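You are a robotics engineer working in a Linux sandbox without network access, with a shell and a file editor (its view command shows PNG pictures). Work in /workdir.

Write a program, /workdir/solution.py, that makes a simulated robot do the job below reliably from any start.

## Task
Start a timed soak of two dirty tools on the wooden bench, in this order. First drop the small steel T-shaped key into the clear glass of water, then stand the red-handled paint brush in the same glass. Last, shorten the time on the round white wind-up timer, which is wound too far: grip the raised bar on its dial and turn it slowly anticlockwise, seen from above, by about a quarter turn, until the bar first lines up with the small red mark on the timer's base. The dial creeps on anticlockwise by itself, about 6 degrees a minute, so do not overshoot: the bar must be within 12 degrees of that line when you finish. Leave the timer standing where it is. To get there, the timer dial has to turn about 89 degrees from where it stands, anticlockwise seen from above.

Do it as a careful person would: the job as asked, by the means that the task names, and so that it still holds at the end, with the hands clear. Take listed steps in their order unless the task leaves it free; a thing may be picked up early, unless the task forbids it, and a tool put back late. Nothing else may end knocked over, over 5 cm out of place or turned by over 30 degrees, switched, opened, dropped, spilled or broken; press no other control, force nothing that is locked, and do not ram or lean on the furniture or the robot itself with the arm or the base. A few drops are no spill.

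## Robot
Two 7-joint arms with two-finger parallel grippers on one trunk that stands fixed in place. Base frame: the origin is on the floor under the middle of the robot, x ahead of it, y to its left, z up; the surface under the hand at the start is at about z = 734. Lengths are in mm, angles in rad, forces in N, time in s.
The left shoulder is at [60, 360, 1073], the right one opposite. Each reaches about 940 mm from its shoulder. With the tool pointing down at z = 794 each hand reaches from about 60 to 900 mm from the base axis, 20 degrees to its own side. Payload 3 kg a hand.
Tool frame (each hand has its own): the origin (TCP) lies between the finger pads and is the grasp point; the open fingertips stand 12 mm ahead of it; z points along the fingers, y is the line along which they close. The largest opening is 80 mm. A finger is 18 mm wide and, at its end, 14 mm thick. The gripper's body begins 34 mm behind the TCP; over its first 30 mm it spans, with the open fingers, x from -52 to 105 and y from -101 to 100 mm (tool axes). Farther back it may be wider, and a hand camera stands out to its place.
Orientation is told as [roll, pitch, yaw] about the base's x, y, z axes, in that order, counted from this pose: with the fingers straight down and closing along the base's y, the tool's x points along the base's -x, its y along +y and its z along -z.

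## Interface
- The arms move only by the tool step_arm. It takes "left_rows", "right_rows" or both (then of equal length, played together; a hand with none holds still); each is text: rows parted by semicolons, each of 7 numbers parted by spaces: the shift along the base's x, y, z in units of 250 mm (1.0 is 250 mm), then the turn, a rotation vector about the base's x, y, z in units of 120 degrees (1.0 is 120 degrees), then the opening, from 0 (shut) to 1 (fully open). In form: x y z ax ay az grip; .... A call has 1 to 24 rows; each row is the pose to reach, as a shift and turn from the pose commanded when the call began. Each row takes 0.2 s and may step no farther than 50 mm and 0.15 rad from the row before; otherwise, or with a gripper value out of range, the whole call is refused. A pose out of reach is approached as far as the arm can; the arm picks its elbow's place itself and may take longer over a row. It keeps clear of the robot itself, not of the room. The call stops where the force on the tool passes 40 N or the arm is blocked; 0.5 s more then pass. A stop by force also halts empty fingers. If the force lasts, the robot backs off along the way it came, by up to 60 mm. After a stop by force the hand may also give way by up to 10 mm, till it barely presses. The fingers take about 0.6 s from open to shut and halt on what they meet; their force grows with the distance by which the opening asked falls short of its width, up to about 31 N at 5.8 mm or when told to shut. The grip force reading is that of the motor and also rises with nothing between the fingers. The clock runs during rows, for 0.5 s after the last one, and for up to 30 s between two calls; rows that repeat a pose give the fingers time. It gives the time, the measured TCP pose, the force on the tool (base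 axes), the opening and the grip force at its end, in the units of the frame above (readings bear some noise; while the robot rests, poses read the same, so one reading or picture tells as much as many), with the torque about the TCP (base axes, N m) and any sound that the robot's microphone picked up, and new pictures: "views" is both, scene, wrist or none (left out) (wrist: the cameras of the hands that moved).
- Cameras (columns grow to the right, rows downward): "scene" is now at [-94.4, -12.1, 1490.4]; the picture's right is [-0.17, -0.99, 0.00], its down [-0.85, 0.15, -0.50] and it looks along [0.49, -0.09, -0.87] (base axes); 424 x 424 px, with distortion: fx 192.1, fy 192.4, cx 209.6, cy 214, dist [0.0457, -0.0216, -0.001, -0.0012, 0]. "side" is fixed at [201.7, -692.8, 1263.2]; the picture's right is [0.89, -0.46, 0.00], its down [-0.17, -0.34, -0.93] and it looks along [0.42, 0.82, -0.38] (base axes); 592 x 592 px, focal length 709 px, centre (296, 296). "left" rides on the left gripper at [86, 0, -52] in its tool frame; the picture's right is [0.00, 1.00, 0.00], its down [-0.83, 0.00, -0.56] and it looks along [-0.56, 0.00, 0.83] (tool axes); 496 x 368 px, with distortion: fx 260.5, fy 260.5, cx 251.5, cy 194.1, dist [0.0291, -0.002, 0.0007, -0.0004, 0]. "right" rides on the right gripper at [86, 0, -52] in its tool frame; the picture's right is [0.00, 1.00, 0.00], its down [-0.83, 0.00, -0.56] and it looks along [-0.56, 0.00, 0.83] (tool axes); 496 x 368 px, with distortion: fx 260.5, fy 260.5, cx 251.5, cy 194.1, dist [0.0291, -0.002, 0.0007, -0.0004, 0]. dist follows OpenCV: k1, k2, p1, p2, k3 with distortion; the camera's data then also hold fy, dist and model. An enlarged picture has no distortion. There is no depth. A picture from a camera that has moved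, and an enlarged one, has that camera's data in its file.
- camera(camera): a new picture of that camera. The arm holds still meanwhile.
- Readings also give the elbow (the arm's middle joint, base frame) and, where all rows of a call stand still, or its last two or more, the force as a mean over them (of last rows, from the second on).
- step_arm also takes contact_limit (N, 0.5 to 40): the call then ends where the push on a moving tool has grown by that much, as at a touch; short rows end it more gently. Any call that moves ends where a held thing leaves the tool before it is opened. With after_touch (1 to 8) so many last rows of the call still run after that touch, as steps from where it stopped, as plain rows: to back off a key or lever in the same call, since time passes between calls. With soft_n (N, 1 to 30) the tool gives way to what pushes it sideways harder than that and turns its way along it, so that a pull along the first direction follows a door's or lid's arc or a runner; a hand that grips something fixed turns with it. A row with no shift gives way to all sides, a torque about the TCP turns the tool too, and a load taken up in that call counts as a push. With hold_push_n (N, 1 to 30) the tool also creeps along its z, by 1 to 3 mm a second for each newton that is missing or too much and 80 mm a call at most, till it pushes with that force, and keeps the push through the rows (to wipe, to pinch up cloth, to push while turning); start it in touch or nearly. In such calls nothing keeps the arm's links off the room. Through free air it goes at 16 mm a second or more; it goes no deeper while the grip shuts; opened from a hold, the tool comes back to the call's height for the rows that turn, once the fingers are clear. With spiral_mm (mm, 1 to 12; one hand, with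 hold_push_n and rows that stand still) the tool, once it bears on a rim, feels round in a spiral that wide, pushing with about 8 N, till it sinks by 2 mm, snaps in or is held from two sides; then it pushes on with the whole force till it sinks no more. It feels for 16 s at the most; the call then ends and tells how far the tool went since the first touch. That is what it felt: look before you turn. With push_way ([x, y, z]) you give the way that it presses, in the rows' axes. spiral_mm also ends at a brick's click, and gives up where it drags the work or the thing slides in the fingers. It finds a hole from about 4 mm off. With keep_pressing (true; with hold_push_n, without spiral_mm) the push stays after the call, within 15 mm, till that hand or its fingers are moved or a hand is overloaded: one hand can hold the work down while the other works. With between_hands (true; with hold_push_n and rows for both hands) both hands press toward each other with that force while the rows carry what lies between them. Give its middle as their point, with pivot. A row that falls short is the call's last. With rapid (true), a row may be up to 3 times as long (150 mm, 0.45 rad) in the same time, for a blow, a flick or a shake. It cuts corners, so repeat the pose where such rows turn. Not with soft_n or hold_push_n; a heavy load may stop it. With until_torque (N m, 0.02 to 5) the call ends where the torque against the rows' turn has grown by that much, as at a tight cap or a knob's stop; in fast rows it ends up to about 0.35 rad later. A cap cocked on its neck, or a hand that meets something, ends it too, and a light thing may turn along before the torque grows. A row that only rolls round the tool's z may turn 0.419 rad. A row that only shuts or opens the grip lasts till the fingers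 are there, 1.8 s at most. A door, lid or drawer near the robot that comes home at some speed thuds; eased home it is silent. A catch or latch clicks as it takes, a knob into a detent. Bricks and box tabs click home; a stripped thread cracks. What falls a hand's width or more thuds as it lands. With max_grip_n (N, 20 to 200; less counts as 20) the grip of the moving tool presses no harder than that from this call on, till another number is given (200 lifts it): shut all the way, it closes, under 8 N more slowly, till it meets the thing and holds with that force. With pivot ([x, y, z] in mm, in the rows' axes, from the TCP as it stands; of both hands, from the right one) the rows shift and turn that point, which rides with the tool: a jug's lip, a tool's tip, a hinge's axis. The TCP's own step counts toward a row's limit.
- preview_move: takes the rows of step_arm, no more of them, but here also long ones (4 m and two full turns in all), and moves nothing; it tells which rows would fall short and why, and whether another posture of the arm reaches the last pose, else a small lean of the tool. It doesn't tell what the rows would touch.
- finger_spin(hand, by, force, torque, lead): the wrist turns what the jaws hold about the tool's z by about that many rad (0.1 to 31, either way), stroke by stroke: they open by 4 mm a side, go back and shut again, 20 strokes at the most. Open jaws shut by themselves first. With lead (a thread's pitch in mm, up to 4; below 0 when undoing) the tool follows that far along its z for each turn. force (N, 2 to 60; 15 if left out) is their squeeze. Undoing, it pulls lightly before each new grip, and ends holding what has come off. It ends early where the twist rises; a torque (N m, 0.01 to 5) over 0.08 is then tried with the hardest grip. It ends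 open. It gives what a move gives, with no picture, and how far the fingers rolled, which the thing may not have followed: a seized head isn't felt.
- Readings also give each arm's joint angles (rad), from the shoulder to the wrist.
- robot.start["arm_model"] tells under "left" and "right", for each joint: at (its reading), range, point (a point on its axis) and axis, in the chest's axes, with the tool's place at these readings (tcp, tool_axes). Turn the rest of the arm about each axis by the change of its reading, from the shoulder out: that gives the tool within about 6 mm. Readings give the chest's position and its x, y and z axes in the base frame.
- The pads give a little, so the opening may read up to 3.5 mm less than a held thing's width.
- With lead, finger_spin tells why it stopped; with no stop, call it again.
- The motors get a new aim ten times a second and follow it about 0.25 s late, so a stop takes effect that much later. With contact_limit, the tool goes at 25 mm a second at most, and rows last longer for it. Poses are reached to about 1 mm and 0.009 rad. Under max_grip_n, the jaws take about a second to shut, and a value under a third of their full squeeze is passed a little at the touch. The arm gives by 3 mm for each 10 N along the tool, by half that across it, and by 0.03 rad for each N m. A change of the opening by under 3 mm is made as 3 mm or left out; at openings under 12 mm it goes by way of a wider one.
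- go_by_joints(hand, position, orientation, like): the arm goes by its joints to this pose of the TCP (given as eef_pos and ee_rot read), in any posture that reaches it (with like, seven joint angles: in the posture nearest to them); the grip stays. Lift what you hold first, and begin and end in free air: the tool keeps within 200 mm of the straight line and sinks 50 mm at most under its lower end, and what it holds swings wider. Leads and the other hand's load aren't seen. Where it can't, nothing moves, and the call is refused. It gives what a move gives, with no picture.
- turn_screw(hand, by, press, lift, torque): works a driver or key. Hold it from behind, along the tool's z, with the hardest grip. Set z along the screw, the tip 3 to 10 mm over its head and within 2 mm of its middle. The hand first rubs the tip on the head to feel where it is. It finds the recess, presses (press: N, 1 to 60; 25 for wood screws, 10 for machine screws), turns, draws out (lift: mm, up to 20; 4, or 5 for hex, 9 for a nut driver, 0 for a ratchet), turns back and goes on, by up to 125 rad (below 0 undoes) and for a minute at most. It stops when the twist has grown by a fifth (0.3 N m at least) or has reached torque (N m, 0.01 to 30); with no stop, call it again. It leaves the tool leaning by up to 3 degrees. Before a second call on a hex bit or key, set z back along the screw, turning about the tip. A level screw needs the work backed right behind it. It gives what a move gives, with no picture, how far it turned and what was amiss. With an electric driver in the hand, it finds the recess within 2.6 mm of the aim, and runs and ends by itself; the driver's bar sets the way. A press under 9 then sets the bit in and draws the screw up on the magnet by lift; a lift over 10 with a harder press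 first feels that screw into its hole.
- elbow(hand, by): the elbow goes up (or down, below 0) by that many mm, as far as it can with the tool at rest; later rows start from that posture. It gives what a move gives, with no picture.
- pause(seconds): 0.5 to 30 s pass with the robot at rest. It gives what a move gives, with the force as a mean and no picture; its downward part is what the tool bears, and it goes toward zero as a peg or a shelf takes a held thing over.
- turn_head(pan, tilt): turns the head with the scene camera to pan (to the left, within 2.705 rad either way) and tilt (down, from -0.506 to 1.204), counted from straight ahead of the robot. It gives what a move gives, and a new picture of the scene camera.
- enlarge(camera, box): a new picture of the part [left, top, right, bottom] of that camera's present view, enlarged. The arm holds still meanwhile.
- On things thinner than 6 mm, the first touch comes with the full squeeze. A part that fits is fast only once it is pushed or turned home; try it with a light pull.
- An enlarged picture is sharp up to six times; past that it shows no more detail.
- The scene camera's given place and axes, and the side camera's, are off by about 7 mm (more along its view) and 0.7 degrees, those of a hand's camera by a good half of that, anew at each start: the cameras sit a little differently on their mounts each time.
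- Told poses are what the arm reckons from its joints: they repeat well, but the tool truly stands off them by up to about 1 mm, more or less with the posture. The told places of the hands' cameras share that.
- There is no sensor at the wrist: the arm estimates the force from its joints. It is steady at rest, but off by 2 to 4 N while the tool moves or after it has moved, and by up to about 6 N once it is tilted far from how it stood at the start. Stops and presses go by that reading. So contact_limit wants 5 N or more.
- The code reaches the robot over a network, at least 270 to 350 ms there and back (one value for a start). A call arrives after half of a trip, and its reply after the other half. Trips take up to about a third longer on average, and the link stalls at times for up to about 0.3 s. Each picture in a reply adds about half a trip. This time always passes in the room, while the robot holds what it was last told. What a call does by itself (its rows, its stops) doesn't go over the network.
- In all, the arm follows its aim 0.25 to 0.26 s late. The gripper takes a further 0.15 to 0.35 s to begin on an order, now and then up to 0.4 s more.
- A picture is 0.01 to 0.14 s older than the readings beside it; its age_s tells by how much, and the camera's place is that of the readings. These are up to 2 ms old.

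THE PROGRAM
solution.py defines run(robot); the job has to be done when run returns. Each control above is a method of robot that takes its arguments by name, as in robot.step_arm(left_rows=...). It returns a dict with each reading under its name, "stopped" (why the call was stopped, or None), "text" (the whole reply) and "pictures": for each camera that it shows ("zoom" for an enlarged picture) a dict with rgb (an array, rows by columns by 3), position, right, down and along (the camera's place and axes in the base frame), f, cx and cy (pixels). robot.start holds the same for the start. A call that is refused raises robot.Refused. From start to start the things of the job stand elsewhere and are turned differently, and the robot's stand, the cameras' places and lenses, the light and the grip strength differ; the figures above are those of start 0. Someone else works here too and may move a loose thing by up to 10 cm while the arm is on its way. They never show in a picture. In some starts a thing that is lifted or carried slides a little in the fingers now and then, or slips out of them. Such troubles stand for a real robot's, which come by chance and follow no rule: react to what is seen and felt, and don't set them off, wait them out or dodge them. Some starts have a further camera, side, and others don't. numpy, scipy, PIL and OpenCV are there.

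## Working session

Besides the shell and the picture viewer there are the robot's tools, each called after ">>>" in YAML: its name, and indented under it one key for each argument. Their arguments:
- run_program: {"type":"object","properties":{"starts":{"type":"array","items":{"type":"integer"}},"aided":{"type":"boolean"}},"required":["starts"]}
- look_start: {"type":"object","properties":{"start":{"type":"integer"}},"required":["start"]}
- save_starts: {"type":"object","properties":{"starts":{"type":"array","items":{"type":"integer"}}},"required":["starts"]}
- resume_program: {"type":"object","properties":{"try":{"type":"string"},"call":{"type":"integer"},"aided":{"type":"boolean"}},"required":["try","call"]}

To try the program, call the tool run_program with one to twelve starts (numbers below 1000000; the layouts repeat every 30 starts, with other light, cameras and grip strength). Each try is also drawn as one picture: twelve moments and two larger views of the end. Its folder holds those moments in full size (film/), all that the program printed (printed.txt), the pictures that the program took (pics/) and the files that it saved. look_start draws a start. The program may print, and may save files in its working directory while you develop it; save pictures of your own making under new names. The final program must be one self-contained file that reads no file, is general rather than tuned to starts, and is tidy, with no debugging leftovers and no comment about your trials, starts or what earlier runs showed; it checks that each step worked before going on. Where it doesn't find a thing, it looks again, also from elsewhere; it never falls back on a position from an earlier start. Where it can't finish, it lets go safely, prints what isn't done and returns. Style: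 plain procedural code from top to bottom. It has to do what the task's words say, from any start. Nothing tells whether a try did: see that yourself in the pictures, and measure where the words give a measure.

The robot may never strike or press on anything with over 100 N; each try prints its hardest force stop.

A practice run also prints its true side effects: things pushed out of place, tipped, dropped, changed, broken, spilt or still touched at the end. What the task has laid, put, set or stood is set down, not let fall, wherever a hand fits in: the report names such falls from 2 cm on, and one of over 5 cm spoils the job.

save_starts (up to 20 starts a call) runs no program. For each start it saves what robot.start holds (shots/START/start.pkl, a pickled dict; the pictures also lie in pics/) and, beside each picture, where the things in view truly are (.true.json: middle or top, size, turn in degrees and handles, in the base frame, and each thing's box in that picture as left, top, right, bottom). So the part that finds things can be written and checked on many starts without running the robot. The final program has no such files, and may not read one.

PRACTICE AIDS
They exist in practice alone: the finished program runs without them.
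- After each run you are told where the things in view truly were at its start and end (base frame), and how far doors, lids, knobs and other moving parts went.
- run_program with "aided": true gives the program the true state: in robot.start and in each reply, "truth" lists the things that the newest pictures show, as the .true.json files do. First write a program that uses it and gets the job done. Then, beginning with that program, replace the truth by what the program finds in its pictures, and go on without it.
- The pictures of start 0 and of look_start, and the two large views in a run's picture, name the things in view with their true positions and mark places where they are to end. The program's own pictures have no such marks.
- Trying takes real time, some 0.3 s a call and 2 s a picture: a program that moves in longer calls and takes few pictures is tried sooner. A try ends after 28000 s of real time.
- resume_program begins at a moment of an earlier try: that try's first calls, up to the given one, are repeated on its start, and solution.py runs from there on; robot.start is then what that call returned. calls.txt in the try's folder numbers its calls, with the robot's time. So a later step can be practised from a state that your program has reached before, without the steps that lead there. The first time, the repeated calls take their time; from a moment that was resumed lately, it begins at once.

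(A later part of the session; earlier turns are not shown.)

>>> run_program:
  starts: [90,61,63,120,65,66]
  aided: true

```text
start 90: the program ran to its end; ended at 38 s after 26 calls; force stops 0; side effects: timer dial is still touched; picture: runs/012_start90/film.png
truly, at the start (base frame, mm): small steel t key middle [636.0, -59.0, 738.0], turned 86.0 degrees; glass tumbler middle [545.0, -58.0, 780.0], turned -90.0 degrees; medium red paint brush middle [591.0, 66.0, 741.0], turned 31.0 degrees; timer dial middle [667.0, -163.0, 763.0], turned to 268.8 degrees (shut 0.0, open 330.0); big led bulb middle [670.0, 65.0, 766.0], turned -76.0 degrees; black webbing strap middle [566.0, 212.0, 743.0], its own corners [[564.0, 84.0, 735.0], [556.0, 244.0, 747.0], [537.0, 268.0, 741.0], [534.0, 91.0, 735.0]], 88% lying open; pale grey light switch middle [577.0, 248.0, 740.0], turned -73.0 degrees; blue bottle opener middle [696.0, 207.0, 736.0], turned -150.0 degrees; keyboard power slider middle [626.0, -245.0, 751.0], slid to 0.0 (shut 0.0, open 5.0); brown capacitor middle [640.0, -265.0, 757.0], turned -64.0 degrees; red perfume bottle middle [721.0, 279.0, 749.0], turned 35.0 degrees; brown capacitor middle [649.0, -260.0, 757.0], turned -63.0 degrees; grey aaa battery middle [641.0, -211.0, 747.0], turned -63.0 degrees; green aaa battery middle [661.0, -250.0, 747.0], turned -63.0 degrees; black and red screwdriver middle [611.0, -432.0, 749.0], turned -53.0 degrees; black power adapter middle [601.0, 11.0, 749.0], turned 176.0 degrees
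truly, at the end (base frame, mm): small steel t key middle [636.0, -59.0, 738.0], turned 86.0 degrees; glass tumbler middle [545.0, -58.0, 780.0], turned -90.0 degrees; medium red paint brush middle [591.0, 66.0, 741.0], turned 31.0 degrees; timer dial middle [668.0, -162.0, 763.0], turned to 218.2 degrees (shut 0.0, open 330.0); round wind-up timer middle [668.0, -162.0, 747.0], turned -53.0 degrees; keyboard battery spring middle [630.0, -189.0, 746.0], slid to 2.6 (shut 0.0, open 6.0); grey aaa battery middle [641.0, -211.0, 747.0], turned -63.0 degrees; green aaa battery middle [661.0, -250.0, 747.0], turned -63.0 degrees; keyboard power slider middle [626.0, -245.0, 751.0], slid to 0.0 (shut 0.0, open 5.0); brown capacitor middle [649.0, -260.0, 757.0], turned -63.0 degrees; brown capacitor middle [640.0, -265.0, 757.0], turned -64.0 degrees; black lens carriage middle [748.0, -275.0, 748.0], turned -90.0 degrees; black keyboard middle [646.0, -321.0, 745.0], turned -63.0 degrees; black power adapter middle [601.0, 11.0, 749.0], turned 176.0 degrees; carriage guide rod middle [741.0, -345.0, 752.0], slid to 0.0 (shut 0.0, open 26.0); grey battery cover middle [740.0, 33.0, 741.0], turned -133.0 degrees
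truly, parts that move: timer dial turns from 0 (shut) to 330 (open) degrees: 268.8 at the start, 218.2 to 268.8 on the way, 218.2 at the end; keyboard power slider slides from 0 (shut) to 5 (open) mm: 0 at the start, 0 to 0 on the way, 0 at the end; carriage guide rod slides from 0 (shut) to 26 (open) mm: 0 at the start, 0 to 0 on the way, 0 at the end; keyboard battery spring slides from 0 (shut) to 6 (open) mm: 2.6 at the start, 2.6 to 2.6 on the way, 2.6 at the end
w 4.8 23.8 [267.5 -63. ]
30: dial 9.5 base 0 T 0.1 | 30: dial 9.3 base 1 T 0.13 | 23: dial 9.9 base 0 T 0.12 | 17: dial 9.8 base 0 T 0.08 | 12: dial 8.7 base 1 T 0.06 | 7: dial 2.1 base 8 T 0.04

start 61: the program ran to its end; ended at 37 s after 26 calls; force stops 0; side effects: timer dial is still touched; picture: runs/012_start61/film.png
truly, at the start (base frame, mm): small steel t key middle [602.0, -79.0, 738.0], turned -5.0 degrees; glass tumbler middle [595.0, -8.0, 780.0], turned -90.0 degrees; medium red paint brush middle [641.0, 117.0, 741.0], turned 31.0 degrees; timer dial middle [717.0, -113.0, 763.0], turned to 268.8 degrees (shut 0.0, open 330.0); brown capacitor middle [690.0, -215.0, 757.0], turned -64.0 degrees; brown capacitor middle [699.0, -210.0, 757.0], turned -63.0 degrees; keyboard power slider middle [676.0, -195.0, 751.0], slid to 0.0 (shut 0.0, open 5.0); black and red screwdriver middle [661.0, -382.0, 749.0], turned -53.0 degrees; black keyboard middle [696.0, -271.0, 745.0], turned -63.0 degrees; green aaa battery middle [711.0, -200.0, 747.0], turned -63.0 degrees; grey aaa battery middle [691.0, -161.0, 747.0], turned -63.0 degrees; carriage guide rod middle [791.0, -295.0, 752.0], slid to 0.0 (shut 0.0, open 26.0); black lens carriage middle [798.0, -225.0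, 748.0], turned -90.0 degrees; round wind-up timer middle [717.0, -113.0, 747.0], turned -63.0 degrees; junction box lid middle [582.0, -459.0, 758.0], turned -134.0 degrees; white junction box middle [579.0, -455.0, 745.0], turned -134.0 degrees
truly, at the end (base frame, mm): small steel t key middle [602.0, -79.0, 738.0], turned -5.0 degrees; glass tumbler middle [595.0, -8.0, 780.0], turned -90.0 degrees; medium red paint brush middle [641.0, 117.0, 741.0], turned 31.0 degrees; timer dial middle [717.0, -110.0, 763.0], turned to 232.7 degrees (shut 0.0, open 330.0); round wind-up timer middle [717.0, -110.0, 747.0], turned -38.0 degrees; keyboard battery spring middle [680.0, -139.0, 746.0], slid to 2.6 (shut 0.0, open 6.0); grey aaa battery middle [691.0, -161.0, 747.0], turned -63.0 degrees; green aaa battery middle [711.0, -200.0, 747.0], turned -63.0 degrees; keyboard power slider middle [676.0, -195.0, 751.0], slid to 0.0 (shut 0.0, open 5.0); brown capacitor middle [699.0, -210.0, 757.0], turned -63.0 degrees; brown capacitor middle [690.0, -215.0, 757.0], turned -64.0 degrees; black lens carriage middle [798.0, -225.0, 748.0], turned -90.0 degrees; black keyboard middle [696.0, -271.0, 745.0], turned -63.0 degrees; black power adapter middle [651.0, 61.0, 749.0], turned 176.0 degrees; carriage guide rod middle [791.0, -295.0, 752.0], slid to 0.0 (shut 0.0, open 26.0); grey battery cover middle [790.0, 83.0, 741.0], turned -133.0 degrees
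truly, parts that move: timer dial turns from 0 (shut) to 330 (open) degrees: 268.8 at the start, 232.7 to 268.8 on the way, 232.7 at the end; keyboard power slider slides from 0 (shut) to 5 (open) mm: 0 at the start, 0 to 0 on the way, 0 at the end; carriage guide rod slides from 0 (shut) to 26 (open) mm: 0 at the start, 0 to 0 on the way, 0 at the end; keyboard battery spring slides from 0 (shut) to 6 (open) mm: 2.6 at the start, 2.6 to 2.6 on the way, 2.6 at the end
w 4.7 43.9 [267.1 -63. ]
30: dial 8.8 base 1 T -0.08 | 30: dial 9.9 base 0 T -0.11 | 23: dial 8.0 base 2 T -0.04 | 17: dial 5.0 base 5 T -0.1 | 12: dial 2.2 base 8 T -0.05 | 7: dial 0.5 base 9 T -0.06

start 63: the program ran to its end; ended at 40 s after 26 calls; force stops 0; side effects: timer dial is still touched; picture: runs/012_start63/film.png
truly, at the start (base frame, mm): small steel t key middle [635.0, 30.0, 738.0], turned -41.0 degrees; glass tumbler middle [545.0, 42.0, 780.0], turned -90.0 degrees; medium red paint brush middle [591.0, 166.0, 741.0], turned 31.0 degrees; timer dial middle [667.0, -63.0, 763.0], turned to 268.9 degrees (shut 0.0, open 330.0); black and red screwdriver middle [611.0, -332.0, 749.0], turned -53.0 degrees; brown capacitor middle [640.0, -165.0, 757.0], turned -64.0 degrees; brown capacitor middle [649.0, -160.0, 757.0], turned -63.0 degrees; keyboard power slider middle [626.0, -145.0, 751.0], slid to 0.0 (shut 0.0, open 5.0); black keyboard middle [646.0, -221.0, 745.0], turned -63.0 degrees; green aaa battery middle [661.0, -150.0, 747.0], turned -63.0 degrees; grey aaa battery middle [641.0, -111.0, 747.0], turned -63.0 degrees; junction box lid middle [532.0, -409.0, 758.0], turned -134.0 degrees; carriage guide rod middle [741.0, -245.0, 752.0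], slid to 0.0 (shut 0.0, open 26.0); white junction box middle [529.0, -405.0, 745.0], turned -134.0 degrees; black lens carriage middle [748.0, -175.0, 748.0], turned -90.0 degrees; black power adapter middle [601.0, 111.0, 749.0], turned 176.0 degrees
truly, at the end (base frame, mm): small steel t key middle [635.0, 30.0, 738.0], turned -41.0 degrees; glass tumbler middle [545.0, 42.0, 780.0], turned -90.0 degrees; medium red paint brush middle [591.0, 166.0, 741.0], turned 31.0 degrees; timer dial middle [668.0, -62.0, 763.0], turned to 230.4 degrees (shut 0.0, open 330.0); round wind-up timer middle [668.0, -62.0, 747.0], turned -40.0 degrees; keyboard battery spring middle [630.0, -89.0, 746.0], slid to 2.6 (shut 0.0, open 6.0); grey aaa battery middle [641.0, -111.0, 747.0], turned -63.0 degrees; green aaa battery middle [661.0, -150.0, 747.0], turned -63.0 degrees; keyboard power slider middle [626.0, -145.0, 751.0], slid to 0.0 (shut 0.0, open 5.0); brown capacitor middle [649.0, -160.0, 757.0], turned -63.0 degrees; brown capacitor middle [640.0, -165.0, 757.0], turned -64.0 degrees; black lens carriage middle [748.0, -175.0, 748.0], turned -90.0 degrees; black keyboard middle [646.0, -221.0, 745.0], turned -63.0 degrees; black power adapter middle [601.0, 111.0, 749.0], turned 176.0 degrees; carriage guide rod middle [741.0, -245.0, 752.0], slid to 0.0 (shut 0.0, open 26.0); grey battery cover middle [740.0, 133.0, 741.0], turned -133.0 degrees
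truly, parts that move: timer dial turns from 0 (shut) to 330 (open) degrees: 268.9 at the start, 230.4 to 268.9 on the way, 230.4 at the end; keyboard power slider slides from 0 (shut) to 5 (open) mm: 0 at the start, 0 to 0 on the way, 0 at the end; carriage guide rod slides from 0 (shut) to 26 (open) mm: 0 at the start, 0 to 0 on the way, 0 at the end; keyboard battery spring slides from 0 (shut) to 6 (open) mm: 2.6 at the start, 2.6 to 2.6 on the way, 2.6 at the end
w 4.6 36.5 [267.6 -63. ]
30: dial 9.7 base 0 T 0.16 | 30: dial 8.8 base 1 T 0.0 | 23: dial 9.7 base 1 T 0.05 | 17: dial 6.4 base 4 T -0.02 | 12: dial 1.9 base 7 T 0.02 | 7: dial 0.7 base 10 T -0.07

start 120: the program ran to its end; ended at 40 s after 26 calls; force stops 0; side effects: timer dial is still touched; picture: runs/012_start120/film.png
truly, at the start (base frame, mm): small steel t key middle [636.0, -59.0, 738.0], turned 86.0 degrees; glass tumbler middle [545.0, -58.0, 780.0], turned -90.0 degrees; medium red paint brush middle [591.0, 66.0, 741.0], turned 31.0 degrees; timer dial middle [667.0, -163.0, 763.0], turned to 268.8 degrees (shut 0.0, open 330.0); keyboard power slider middle [626.0, -245.0, 751.0], slid to 0.0 (shut 0.0, open 5.0); brown capacitor middle [640.0, -265.0, 757.0], turned -64.0 degrees; brown capacitor middle [649.0, -260.0, 757.0], turned -63.0 degrees; grey aaa battery middle [641.0, -211.0, 747.0], turned -63.0 degrees; green aaa battery middle [661.0, -250.0, 747.0], turned -63.0 degrees; black keyboard middle [646.0, -321.0, 745.0], turned -63.0 degrees; black and red screwdriver middle [611.0, -432.0, 749.0], turned -53.0 degrees; round wind-up timer middle [667.0, -163.0, 747.0], turned -63.0 degrees; big led bulb middle [670.0, 65.0, 766.0], turned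 -76.0 degrees; black webbing strap middle [566.0, 212.0, 743.0], its own corners [[564.0, 84.0, 735.0], [556.0, 244.0, 747.0], [537.0, 268.0, 741.0], [534.0, 91.0, 735.0]], 88% lying open; red perfume bottle middle [721.0, 279.0, 749.0], turned 35.0 degrees; pale grey light switch middle [577.0, 248.0, 740.0], turned -73.0 degrees
truly, at the end (base frame, mm): small steel t key middle [636.0, -59.0, 738.0], turned 86.0 degrees; glass tumbler middle [545.0, -58.0, 780.0], turned -90.0 degrees; medium red paint brush middle [591.0, 66.0, 741.0], turned 31.0 degrees; timer dial middle [668.0, -163.0, 763.0], turned to 238.5 degrees (shut 0.0, open 330.0); round wind-up timer middle [668.0, -163.0, 747.0], turned -32.0 degrees; keyboard battery spring middle [630.0, -189.0, 746.0], slid to 2.6 (shut 0.0, open 6.0); grey aaa battery middle [641.0, -211.0, 747.0], turned -63.0 degrees; green aaa battery middle [661.0, -250.0, 747.0], turned -63.0 degrees; keyboard power slider middle [626.0, -245.0, 751.0], slid to 0.0 (shut 0.0, open 5.0); brown capacitor middle [649.0, -260.0, 757.0], turned -63.0 degrees; brown capacitor middle [640.0, -265.0, 757.0], turned -64.0 degrees; black lens carriage middle [748.0, -275.0, 748.0], turned -90.0 degrees; black keyboard middle [646.0, -321.0, 745.0], turned -63.0 degrees; black power adapter middle [601.0, 11.0, 749.0], turned 176.0 degrees; carriage guide rod middle [741.0, -345.0, 752.0], slid to 0.0 (shut 0.0, open 26.0); grey battery cover middle [740.0, 33.0, 741.0], turned -133.0 degrees
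truly, parts that move: timer dial turns from 0 (shut) to 330 (open) degrees: 268.8 at the start, 238.5 to 268.8 on the way, 238.5 at the end; keyboard power slider slides from 0 (shut) to 5 (open) mm: 0 at the start, 0 to 0 on the way, 0 at the end; carriage guide rod slides from 0 (shut) to 26 (open) mm: 0 at the start, 0 to 0 on the way, 0 at the end; keyboard battery spring slides from 0 (shut) to 6 (open) mm: 2.6 at the start, 2.6 to 2.6 on the way, 2.6 at the end
w 4.8 25.1 [267.6 -63. ]
30: dial 7.5 base 2 T -0.21 | 30: dial 9.5 base 0 T -0.15 | 23: dial 9.2 base 1 T -0.04 | 17: dial 2.3 base 8 T -0.06 | 12: dial 0.5 base 10 T -0.03 | 7: dial 0.1 base 10 T -0.09

start 65: the program ran to its end; ended at 42 s after 26 calls; force stops 0; side effects: timer dial is still touched; picture: runs/012_start65/film.png
truly, at the start (base frame, mm): small steel t key middle [673.0, -55.0, 738.0], turned 150.0 degrees; glass tumbler middle [541.0, -86.0, 780.0], turned 41.0 degrees; medium red paint brush middle [591.0, 66.0, 741.0], turned 31.0 degrees; timer dial middle [667.0, -163.0, 763.0], turned to 268.8 degrees (shut 0.0, open 330.0); black webbing strap middle [566.0, 212.0, 743.0], its own corners [[564.0, 84.0, 735.0], [556.0, 244.0, 747.0], [537.0, 268.0, 741.0], [534.0, 91.0, 735.0]], 88% lying open; big led bulb middle [670.0, 65.0, 766.0], turned -76.0 degrees; pale grey light switch middle [577.0, 248.0, 740.0], turned -73.0 degrees; blue bottle opener middle [696.0, 207.0, 736.0], turned -150.0 degrees; red perfume bottle middle [721.0, 279.0, 749.0], turned 35.0 degrees; keyboard power slider middle [626.0, -245.0, 751.0], slid to 0.0 (shut 0.0, open 5.0); brown capacitor middle [640.0, -265.0, 757.0], turned -64.0 degrees; black power adapter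 middle [601.0, 11.0, 749.0], turned 176.0 degrees; brown capacitor middle [649.0, -260.0, 757.0], turned -63.0 degrees; grey aaa battery middle [641.0, -211.0, 747.0], turned -63.0 degrees; green aaa battery middle [661.0, -250.0, 747.0], turned -63.0 degrees; perfume bottle sprayer middle [762.0, 308.0, 749.0], slid to -0.0 (shut 0.0, open 2.0)
truly, at the end (base frame, mm): small steel t key middle [673.0, -55.0, 738.0], turned 150.0 degrees; glass tumbler middle [541.0, -86.0, 780.0], turned 41.0 degrees; medium red paint brush middle [591.0, 66.0, 741.0], turned 31.0 degrees; timer dial middle [667.0, -161.0, 763.0], turned to 238.9 degrees (shut 0.0, open 330.0); round wind-up timer middle [667.0, -161.0, 747.0], turned -32.0 degrees; keyboard battery spring middle [630.0, -189.0, 746.0], slid to 2.6 (shut 0.0, open 6.0); grey aaa battery middle [641.0, -211.0, 747.0], turned -63.0 degrees; green aaa battery middle [661.0, -250.0, 747.0], turned -63.0 degrees; keyboard power slider middle [626.0, -245.0, 751.0], slid to 0.0 (shut 0.0, open 5.0); brown capacitor middle [649.0, -260.0, 757.0], turned -63.0 degrees; brown capacitor middle [640.0, -265.0, 757.0], turned -64.0 degrees; black lens carriage middle [748.0, -275.0, 748.0], turned -90.0 degrees; black keyboard middle [646.0, -321.0, 745.0], turned -63.0 degrees; black power adapter middle [601.0, 11.0, 749.0], turned 176.0 degrees; carriage guide rod middle [741.0, -345.0, 752.0], slid to 0.0 (shut 0.0, open 26.0); grey battery cover middle [740.0, 33.0, 741.0], turned -133.0 degrees
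truly, parts that move: timer dial turns from 0 (shut) to 330 (open) degrees: 268.8 at the start, 238.9 to 268.8 on the way, 238.9 at the end; keyboard power slider slides from 0 (shut) to 5 (open) mm: 0 at the start, 0 to 0 on the way, 0 at the end; perfume bottle sprayer slides from 0 (shut) to 2 (open) mm: -0 at the start, -0 to -0 on the way, -0 at the end; carriage guide rod slides from 0 (shut) to 26 (open) mm: 0 at the start, 0 to 0 on the way, 0 at the end; keyboard battery spring slides from 0 (shut) to 6 (open) mm: 2.6 at the start, 2.6 to 2.6 on the way, 2.6 at the end
w 4.5 43.1 [267.9 -62. ]
30: dial 9.3 base 0 T 0.02 | 30: dial 8.2 base 2 T 0.03 | 23: dial 8.0 base 2 T 0.15 | 17: dial 2.1 base 8 T 0.12 | 12: dial 1.3 base 8 T 0.12 | 7: dial 0.1 base 10 T 0.12

start 66: the program ran to its end; ended at 39 s after 26 calls; force stops 0; side effects: timer dial is still touched; picture: runs/012_start66/film.png
truly, at the start (base frame, mm): small steel t key middle [695.0, 35.0, 738.0], turned -6.0 degrees; glass tumbler middle [595.0, 42.0, 780.0], turned -90.0 degrees; medium red paint brush middle [641.0, 166.0, 741.0], turned 31.0 degrees; timer dial middle [717.0, -63.0, 763.0], turned to 268.8 degrees (shut 0.0, open 330.0); keyboard power slider middle [676.0, -145.0, 751.0], slid to 0.0 (shut 0.0, open 5.0); brown capacitor middle [690.0, -165.0, 757.0], turned -64.0 degrees; brown capacitor middle [699.0, -161.0, 757.0], turned -63.0 degrees; grey aaa battery middle [691.0, -111.0, 747.0], turned -63.0 degrees; green aaa battery middle [711.0, -150.0, 747.0], turned -63.0 degrees; black keyboard middle [696.0, -221.0, 745.0], turned -63.0 degrees; round wind-up timer middle [717.0, -63.0, 747.0], turned -63.0 degrees; black and red screwdriver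 middle [661.0, -332.0, 749.0], turned -53.0 degrees; black lens carriage middle [798.0, -175.0, 748.0], turned -90.0 degrees; carriage guide rod middle [791.0, -245.0, 752.0], slid to 0.0 (shut 0.0, open 26.0); black webbing strap middle [617.0, 311.0, 743.0], its own corners [[614.0, 184.0, 735.0], [606.0, 344.0, 747.0], [587.0, 368.0, 741.0], [584.0, 191.0, 735.0]], 88% lying open; pale grey light switch middle [627.0, 348.0, 740.0], turned -73.0 degrees
truly, at the end (base frame, mm): small steel t key middle [695.0, 35.0, 738.0], turned -6.0 degrees; glass tumbler middle [595.0, 42.0, 780.0], turned -90.0 degrees; medium red paint brush middle [641.0, 166.0, 741.0], turned 31.0 degrees; timer dial middle [718.0, -61.0, 763.0], turned to 224.8 degrees (shut 0.0, open 330.0); round wind-up timer middle [718.0, -61.0, 747.0], turned -46.0 degrees; keyboard battery spring middle [680.0, -89.0, 746.0], slid to 2.6 (shut 0.0, open 6.0); grey aaa battery middle [691.0, -111.0, 747.0], turned -63.0 degrees; green aaa battery middle [711.0, -150.0, 747.0], turned -63.0 degrees; keyboard power slider middle [676.0, -145.0, 751.0], slid to 0.0 (shut 0.0, open 5.0); brown capacitor middle [699.0, -161.0, 757.0], turned -63.0 degrees; brown capacitor middle [690.0, -165.0, 757.0], turned -64.0 degrees; black lens carriage middle [798.0, -175.0, 748.0], turned -90.0 degrees; black keyboard middle [696.0, -221.0, 745.0], turned -63.0 degrees; black power adapter middle [651.0, 111.0, 749.0], turned 176.0 degrees; carriage guide rod middle [791.0, -245.0, 752.0], slid to 0.0 (shut 0.0, open 26.0); grey battery cover middle [790.0, 133.0, 741.0], turned -133.0 degrees
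truly, parts that move: timer dial turns from 0 (shut) to 330 (open) degrees: 268.8 at the start, 224.8 to 268.8 on the way, 224.8 at the end; keyboard power slider slides from 0 (shut) to 5 (open) mm: 0 at the start, 0 to 0 on the way, 0 at the end; carriage guide rod slides from 0 (shut) to 26 (open) mm: 0 at the start, 0 to 0 on the way, 0 at the end; keyboard battery spring slides from 0 (shut) to 6 (open) mm: 2.6 at the start, 2.6 to 2.6 on the way, 2.6 at the end
w 4.6 38.9 [267.5 -63. ]
30: dial 9.0 base 0 T -0.01 | 30: dial 10.2 base 1 T -0.11 | 23: dial 9.3 base 0 T -0.17 | 17: dial 8.1 base 2 T -0.07 | 12: dial 4.7 base 5 T 0.0 | 7: dial 1.4 base 9 T -0.01
```

```bash
cd /workdir && ls && wc -l src/*.py && cat src/a_head.py src/b_move.py src/c_view.py
```

```text
build.sh
devtail.py
kit.py
lib.py
mont.py
old
per.py
per2.py
pics
plan.py
rep.py
runs
shots
solution.py
src
start0
t2.py
t3.py
t5.py
t6.py
u1.py
u2.py
u3.py
u4.py
u5.py
u6.py
u7.py
view
x1.py
x2.py
x3.py
   45 src/a_head.py
   83 src/b_move.py
  201 src/c_view.py
  104 src/d_bench.py
  181 src/e_find.py
  115 src/f_plan.py
  235 src/g_steps.py
   19 src/z_run.py
  983 total
"""Drop the key into the glass, stand the brush in it, and turn the timer's bar to its red mark."""
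import itertools

import cv2
import numpy as np
from scipy import ndimage as ndi
from scipy.optimize import least_squares, minimize
from scipy.spatial.transform import Rotation as Rot

HANDS = ("right", "left")
SIDE = {"right": -1, "left": 1}
UP = np.array([0.0, 0.0, 1.0])
FINGERS_DOWN = np.diag([-1.0, 1.0, -1.0])
BENCH_Z = 734.0
TRAVEL = 230.0                             # height over the bench at which a hand clears everything
PAD_MIDDLE = np.array([-1.5, 45.9, 3.0])   # middle of an open finger's pad as its camera sees it, in tool axes
CAMERA_AT, CAMERA_SLANT = np.array([86.0, 0.0, -52.0]), np.radians(34)
CAMERA_AXES = np.array([[0, -0.829, -0.559], [1, 0, 0], [0, -0.559, 0.829]])
GLASS_RADIUS, GLASS_HEIGHT = 40.0, 92.0
DIAL_RADIUS, DIAL_TOP, BAR_TOP, MARK_TOP = 36.0, 32.5, 38.0, 24.5
BRUSH_LENGTH, HANDLE_LENGTH, HANDLE_HALF_THICK = 196.0, 128.0, 4.5
HANDLE_HALF_WIDTH = np.array([[0, 5, 10, 15, 20, 30, 40, 50, 70, 90, 100, 110, 115, 120, 128],   # from the handle's tip
                              [1, 4, 6.3, 8, 9, 10, 10.3, 10, 8.5, 7, 7.5, 10, 14.5, 18.5, 19]])


class Unfinished(Exception):
    """A step of the job could not be done."""


def heading(angle):
    return np.stack([np.cos(angle), np.sin(angle), np.zeros_like(angle)], -1)


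def wrapped(angle, period=2 * np.pi):
    return (angle + period / 2) % period - period / 2


def unit(vector):
    return vector / np.linalg.norm(vector, axis=-1, keepdims=True)


def combinations(*choices):
    return np.array(list(itertools.product(*choices)), float).T


# Moving the arms

def tool_axes(yaw, pitch=0.0, roll=0.0):
    """Fingers down, then pitched away from the camera's side, then turned to the yaw."""
    angles = np.stack(np.broadcast_arrays(roll, -pitch, yaw), -1)
    return Rot.from_euler("xyz", angles).as_matrix() @ FINGERS_DOWN


def pose(job, hand):
    reading = job["reading"]
    return np.array(reading[hand + "_eef_pos"], float), Rot.from_euler("xyz", reading[hand + "_ee_rot"]).as_matrix() @ FINGERS_DOWN


def shoulder(hand):
    return np.array([60.0, 360.0 * SIDE[hand], 1073.0])


def width(job, hand):
    return job["reading"][hand + "_gripper_width"]


def swing_twist(hand, axes):
    """The tool's lean, and its turn about itself counted within the range of the wrist."""
    normal = np.cross(-UP, axes[:, 2])
    swing = normal / max(np.linalg.norm(normal), 1e-9) * np.arctan2(np.linalg.norm(normal), -axes[2, 2])
    rest = Rot.from_rotvec(-swing).as_matrix() @ axes @ FINGERS_DOWN
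    middle = -SIDE[hand] * np.radians(80)
    return np.array([swing[0], swing[1], middle + wrapped(np.arctan2(rest[1, 0], rest[0, 0]) - middle)])


def path_through(hand, poses, step, turn):
    """Poses no more than step (mm) and turn (rad) apart, from the first of the given ones through the others."""
    path = []
    for (p0, axes0), (p1, axes1) in zip(poses, poses[1:]):
        a0, a1 = swing_twist(hand, axes0), swing_twist(hand, axes1)
        count = int(max(1, np.ceil(np.linalg.norm(p1 - p0) / step), np.ceil(np.linalg.norm(a1 - a0) / turn)))
        for share in np.arange(1, count + 1) / count:
            a = a0 + share * (a1 - a0)
            path.append((p0 + share * (p1 - p0), Rot.from_rotvec([a[0], a[1], 0]).as_matrix() @ tool_axes(a[2])))
    return path


def rows_for(job, hand, path):
    p0, axes0 = pose(job, hand)
    rows = [[*(p - p0) / 250, *Rot.from_matrix(axes @ axes0.T).as_rotvec() / np.radians(120), job["opening"][hand] / 80] for p, axes in path]
    return {hand + "_rows": ";".join(" ".join(f"{value:.5f}" for value in row) for row in rows)}


def move(job, hand, *poses, step=45.0, turn=0.125, **options):
    """Moves the hand through the poses; tells whether it came through without a stop."""
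    path = path_through(hand, [pose(job, hand), *poses], step, turn)
    for first in range(0, len(path), 22):
        job["reading"] = job["robot"].step_arm(**rows_for(job, hand, path[first:first + 22]), **options)
        if job["reading"]["stopped"]:
            return False
    return True


def set_grip(job, hand, opening, **options):
    job["opening"][hand] = float(opening)
    move(job, hand, pose(job, hand), **options)


def raised(job, place, height=TRAVEL):
    """The pose straight above a pose, at least at that height over the bench."""
    p, axes = place
    return np.array([p[0], p[1], max(p[2], job["z"] + height)]), axes


def park(job, hand):
    p, axes = pose(job, hand)
    rest = np.array([job["wall"][1] - 340, 450 * SIDE[hand], job["z"] + 320])
    if np.linalg.norm(p - rest) > 10:
        twist = SIDE[hand] * np.clip(SIDE[hand] * swing_twist(hand, axes)[2], -2.6, 0)
        move(job, hand, raised(job, (p, axes)), (rest, tool_axes(twist)))


def travel(job, hand, place, **options):
    """Takes the hand to a pose by way of a safe height, with the other hand out of the way."""
    park(job, HANDS[hand == "right"])
    return move(job, hand, raised(job, pose(job, hand)), raised(job, place), place, **options)


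# Pictures

def make_view(job, hand, picture):
    """A hand camera's picture without distortion, with the fingers masked out and the colour cast removed."""
    K = np.array([[picture["f"], 0, picture["cx"]], [0, picture.get("fy", picture["f"]), picture["cy"]], [0, 0, 1.0]])
    rgb = np.ascontiguousarray(picture["rgb"])
    mask = np.full(rgb.shape[:2], 255, np.uint8)
    row, col = np.mgrid[:rgb.shape[0], :rgb.shape[1]]
    if picture.get("dist") is not None:
        maps = cv2.initUndistortRectifyMap(K, np.array(picture["dist"], float), None, K, rgb.shape[1::-1], cv2.CV_32FC1)
        rgb = cv2.remap(rgb, *maps, cv2.INTER_CUBIC, borderMode=cv2.BORDER_REPLICATE)
        mask = cv2.remap(mask, *maps, cv2.INTER_NEAREST)
        a, b = np.abs(col - K[0, 2]) / K[0, 0] + (80 - width(job, hand)) / 165, (row - K[1, 2]) / K[1, 1]
        mask[(b > 0.25) & (a > 0.29) & (b > 0.25 + 0.8 * (a - 0.68))] = 0
    if hand not in job["gain"]:
        job["gain"][hand] = grey_gain(rgb, K)
    u, _, w = np.linalg.svd(np.stack([picture["right"], picture["down"], picture["along"]], 1))
    told = (np.array(picture["position"], float), u @ w)
    p, R = mounted(told, job["mount"][hand])
    rgb = np.clip(rgb * job["gain"][hand], 0, 255).astype(np.uint8)
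    logs = np.log(cv2.GaussianBlur(rgb.astype(np.float32), (0, 0), 0.7) + 12)
    tones = np.dstack([logs.mean(2), logs[..., 0] - logs[..., 2], logs[..., 0] - logs[..., 1], mask / np.float32(255)])
    wood = ((tones[..., 2] > 0.115) & (tones[..., 2] < 0.45) & (mask > 0)).astype(np.float32)
    return {"rgb": rgb, "mask": mask, "tones": tones, "wood": wood, "K": K, "told": told, "p": p, "R": R,
            "hand": hand, "tool": pose(job, hand)}


def grey_gain(rgb, K):
    """The colour gains that make the open fingers' pads grey."""
    samples = []
    for side in (-1, 1):
        col, row = (K @ [0.49 * side, 0.46, 1])[:2].astype(int)
        window = rgb[row - 25:row + 25, col - 25:col + 25].reshape(-1, 3).astype(float)
        low, high = np.percentile(window.mean(1), [10, 50])
        samples.append(window[(window.mean(1) >= low) & (window.mean(1) <= high)])
    colour = np.vstack(samples).mean(0)
    return colour.mean() / colour


def mounted(told, mount):
    return told[0] + told[1] @ mount[:3], told[1] @ Rot.from_rotvec(mount[3:] / 200).as_matrix()


def look(job, hand):
    view = make_view(job, hand, job["robot"].camera(camera=hand)["pictures"][hand])
    job["lens"][hand] = view["K"]
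    return view


def look_closely(job, hand, point, radius):
    """An enlarged view of what lies within the radius of the point."""
    tcp, axes = pose(job, hand)
    p, R = mounted((tcp + axes @ CAMERA_AT, axes @ CAMERA_AXES), job["mount"][hand])
    col, row = project({"p": p, "R": R, "K": job["lens"][hand]}, point)
    half = np.clip(job["lens"][hand][0, 0] * radius / ((point - p) @ R[:, 2]), 32, 150)
    col, row = np.clip(col, half * 4 / 3, 495 - half * 4 / 3), np.clip(row, half, 367 - half)
    box = [int(col - half * 4 / 3), int(row - half), int(col + half * 4 / 3), int(row + half)]
    return make_view(job, hand, job["robot"].enlarge(camera=hand, box=box)["pictures"]["zoom"])


def viewpoint(point, yaw, slant, distance, ahead=0.0):
    """The tool pose whose camera sees the point from that slant off the vertical, ahead (rad) of its picture's middle."""
    camera = point + distance * (UP * np.cos(slant) - heading(yaw) * np.sin(slant))
    axes = tool_axes(yaw, slant - ahead - CAMERA_SLANT)
    return camera - axes @ CAMERA_AT, axes


def project(view, points):
    q = (np.asarray(points, float) - view["p"]) @ view["R"] @ view["K"].T
    return q[..., :2] / np.maximum(q[..., 2:], 1.0)


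def sample(image, cells):
    """The image's values at fractional [row, column] places."""
    return ndi.map_coordinates(image, np.moveaxis(cells, -1, 0), order=1, mode="nearest")


def camera_rays(view, pixels):
    pixels = np.asarray(pixels, float)
    return np.concatenate([pixels, np.ones_like(pixels[..., :1])], -1) @ np.linalg.inv(view["K"]).T


def make_grid(low, high, step):
    low = np.array(low[:2], float)
    return {"low": low, "step": step, "shape": tuple(int(n) for n in np.ceil((np.array(high[:2]) - low) / step))}


def cell_to_xy(grid, cells):
    return grid["low"] + grid["step"] * np.asarray(cells, float)


def xy_to_cell(grid, xy):
    return (np.asarray(xy, float)[..., :2] - grid["low"]) / grid["step"]


def grid_xy(grid):
    return cell_to_xy(grid, np.moveaxis(np.indices(grid["shape"]), 0, -1))


def top_view(view, image, grid, z, mode=cv2.INTER_LINEAR):
    """The image laid on the level z: rows run along the base's x, columns along its y."""
    s, offset = grid["step"], np.r_[grid["low"], z] - view["p"]
    H = view["K"] @ view["R"].T @ np.array([[0, s, offset[0]], [s, 0, offset[1]], [0, 0, offset[2]]])
    return cv2.warpPerspective(image, H, grid["shape"][::-1], flags=mode | cv2.WARP_INVERSE_MAP)


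def median_layer(layers):
    """The median of top views whose last channel tells where they see anything, and how many see each cell."""
    seen = np.array(layers)[..., -1:] > 0.99
    ranked, count = np.sort(np.where(seen, np.array(layers)[..., :-1], np.float32(9)), 0), seen.sum(0)
    middle = np.take_along_axis(ranked, np.array([np.maximum(count - 1, 0) // 2, count // 2]), 0).mean(0)
    return middle * (count > 0), count[..., 0]


def usual_tones(views, grid, z):
    return median_layer([top_view(v, v["tones"], grid, z) for v in views])


def agreement(layers):
    """How alike the fine patterns of the top views are, which is high where a surface lies at their level."""
    patterns, count = [], 0
    for layer in layers:
        seen = cv2.erode((layer[..., 3] > 0.99).astype(np.float32), np.ones((5, 5)))
        fine = layer[..., 0] - cv2.blur(np.ascontiguousarray(layer[..., 0]), (5, 5))
        patterns.append(seen * fine / np.sqrt(cv2.blur(fine * fine, (5, 5)) + 0.012 ** 2))
        count = count + seen
    return cv2.blur((sum(patterns) ** 2 - sum(p * p for p in patterns)) / np.maximum(count * (count - 1), 12), (3, 3))


# Calibrating the hand cameras

def pad_pixels(views):
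    """Middles of the two dark finger pads, which stay put while the background changes."""
    bright = np.max([cv2.GaussianBlur(v["rgb"].max(2).astype(np.float32), (0, 0), 0.7) for v in views], 0)
    found = []
    for side in (-1, 1):
        left, top = (views[0]["K"] @ [0.47 * side, 0.45, 1])[:2].astype(int) - 60
        window = bright[top:top + 130, left:left + 120]
        labels, _ = ndi.label(ndi.binary_opening(window < np.percentile(window, [8, 45]).mean(), iterations=2))
        row, col = ndi.center_of_mass(labels == 1 + np.argmax(np.bincount(labels.ravel(), minlength=2)[1:]))
        found.append([left + col, top + row])
    return np.array(found)


def match_views(views, grid, z):
    """Pairs of views that show the same spot, and the rays along which they see it."""
    sift = cv2.SIFT_create(nfeatures=700, contrastThreshold=0.012, edgeThreshold=7, enable_precise_upscale=True)
    features = []
    for v in views:
        grey = top_view(v, cv2.cvtColor(v["rgb"], cv2.COLOR_RGB2GRAY), grid, z, cv2.INTER_CUBIC)
        grey = (255 * (grey / 255) ** 0.7).astype(np.uint8)
        seen = cv2.erode(top_view(v, v["mask"], grid, z, cv2.INTER_NEAREST), np.ones((15, 15)))
        spots = sorted({(*k.pt, k.size, k.octave) for k in sift.detect(grey, seen) if k.size < 12})
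        spots, looks = sift.compute(grey, [cv2.KeyPoint(x, y, size, 0, 0, octave) for x, y, size, octave in spots])
        if len(spots) > 2:
            xy = cell_to_xy(grid, [k.pt[::-1] for k in spots])
            features.append((len(features), v, xy, looks, camera_rays(v, project(v, np.c_[xy, np.full(len(xy), z)]))))
    pairs, rays_a, rays_b = [], [], []
    for (i, _, xy_a, looks_a, a), (j, _, xy_b, looks_b, b) in itertools.combinations(features, 2):
        unlike = (looks_a ** 2).sum(1)[:, None] + (looks_b ** 2).sum(1) - 2 * looks_a @ looks_b.T
        unlike[np.linalg.norm(xy_a[:, None] - xy_b, axis=2) > 45] = 1e6
        best, two = unlike.argmin(1), np.partition(unlike, 1, axis=1)
        good = (two[:, 0] < 0.5 * two[:, 1]) & (two[:, 0] < 260 ** 2) & (unlike.argmin(0)[best] == np.arange(len(best)))
        pairs += [(i, j)] * good.sum()
        rays_a.append(a[good])
        rays_b.append(b[best[good]])
    return [f[1] for f in features], *np.array(pairs).T, np.vstack(rays_a), np.vstack(rays_b)


def calibrate(job, views):
    """Finds how the hand cameras truly sit, from matched spots and the finger pads."""
    middle = np.mean([v["tool"][0] for v in views], 0)
    used, first, second, rays_a, rays_b = match_views(views, make_grid(middle - [260, 420, 0], middle + [300, 420, 0], 1.0), job["z"] + 10)
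    owners = [[v for v in views if v["hand"] == hand] for hand in HANDS]
    pad_rays = [camera_rays(own[0], pad_pixels(own)) for own in owners]

    def ray_gaps(x):
        places = [mounted(v["told"], x.reshape(2, 6)[HANDS.index(v["hand"])]) for v in used]
        p, R = np.array([q[0] for q in places]), np.array([q[1] for q in places])
        a, b = np.einsum("nij,nj->ni", R[first], rays_a), np.einsum("nij,nj->ni", R[second], rays_b)
        return ((p[second] - p[first]) * unit(np.cross(a, b) + 1e-9)).sum(1)

    def pad_errors(x):
        errors = []
        for own, rays, mount in zip(owners, pad_rays, x.reshape(2, 6)):
            p, R = mounted(own[-1]["told"], mount)
            tcp, axes = own[-1]["tool"]
            pads = (tcp + PAD_MIDDLE * [[1, -1, 1], [1, 1, 1]] @ axes.T - p) @ R
            errors.append((pads - rays * pads[:, 2:])[:, :2].ravel())
        return np.concatenate(errors)

    x, spread = np.zeros(12), np.tile([3, 3, 3, 1.2, 1.2, 1.2], 2)
    for scale in (4, 2, 1, 0.6, 0.5, 0.5):
        weight = 1 / (1 + (ray_gaps(x) / scale) ** 2)
        pad_weight = 15 / (1 + (pad_errors(x) / (3 * scale)) ** 2) * (scale < 4)
        x = least_squares(lambda q: np.r_[ray_gaps(q) * weight, pad_errors(q) * pad_weight, q / spread], x, method="lm", max_nfev=40).x
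    job["mount"] = dict(zip(HANDS, x.reshape(2, 6)))
    for v in views:
        v["p"], v["R"] = mounted(v["told"], job["mount"][v["hand"]])
```

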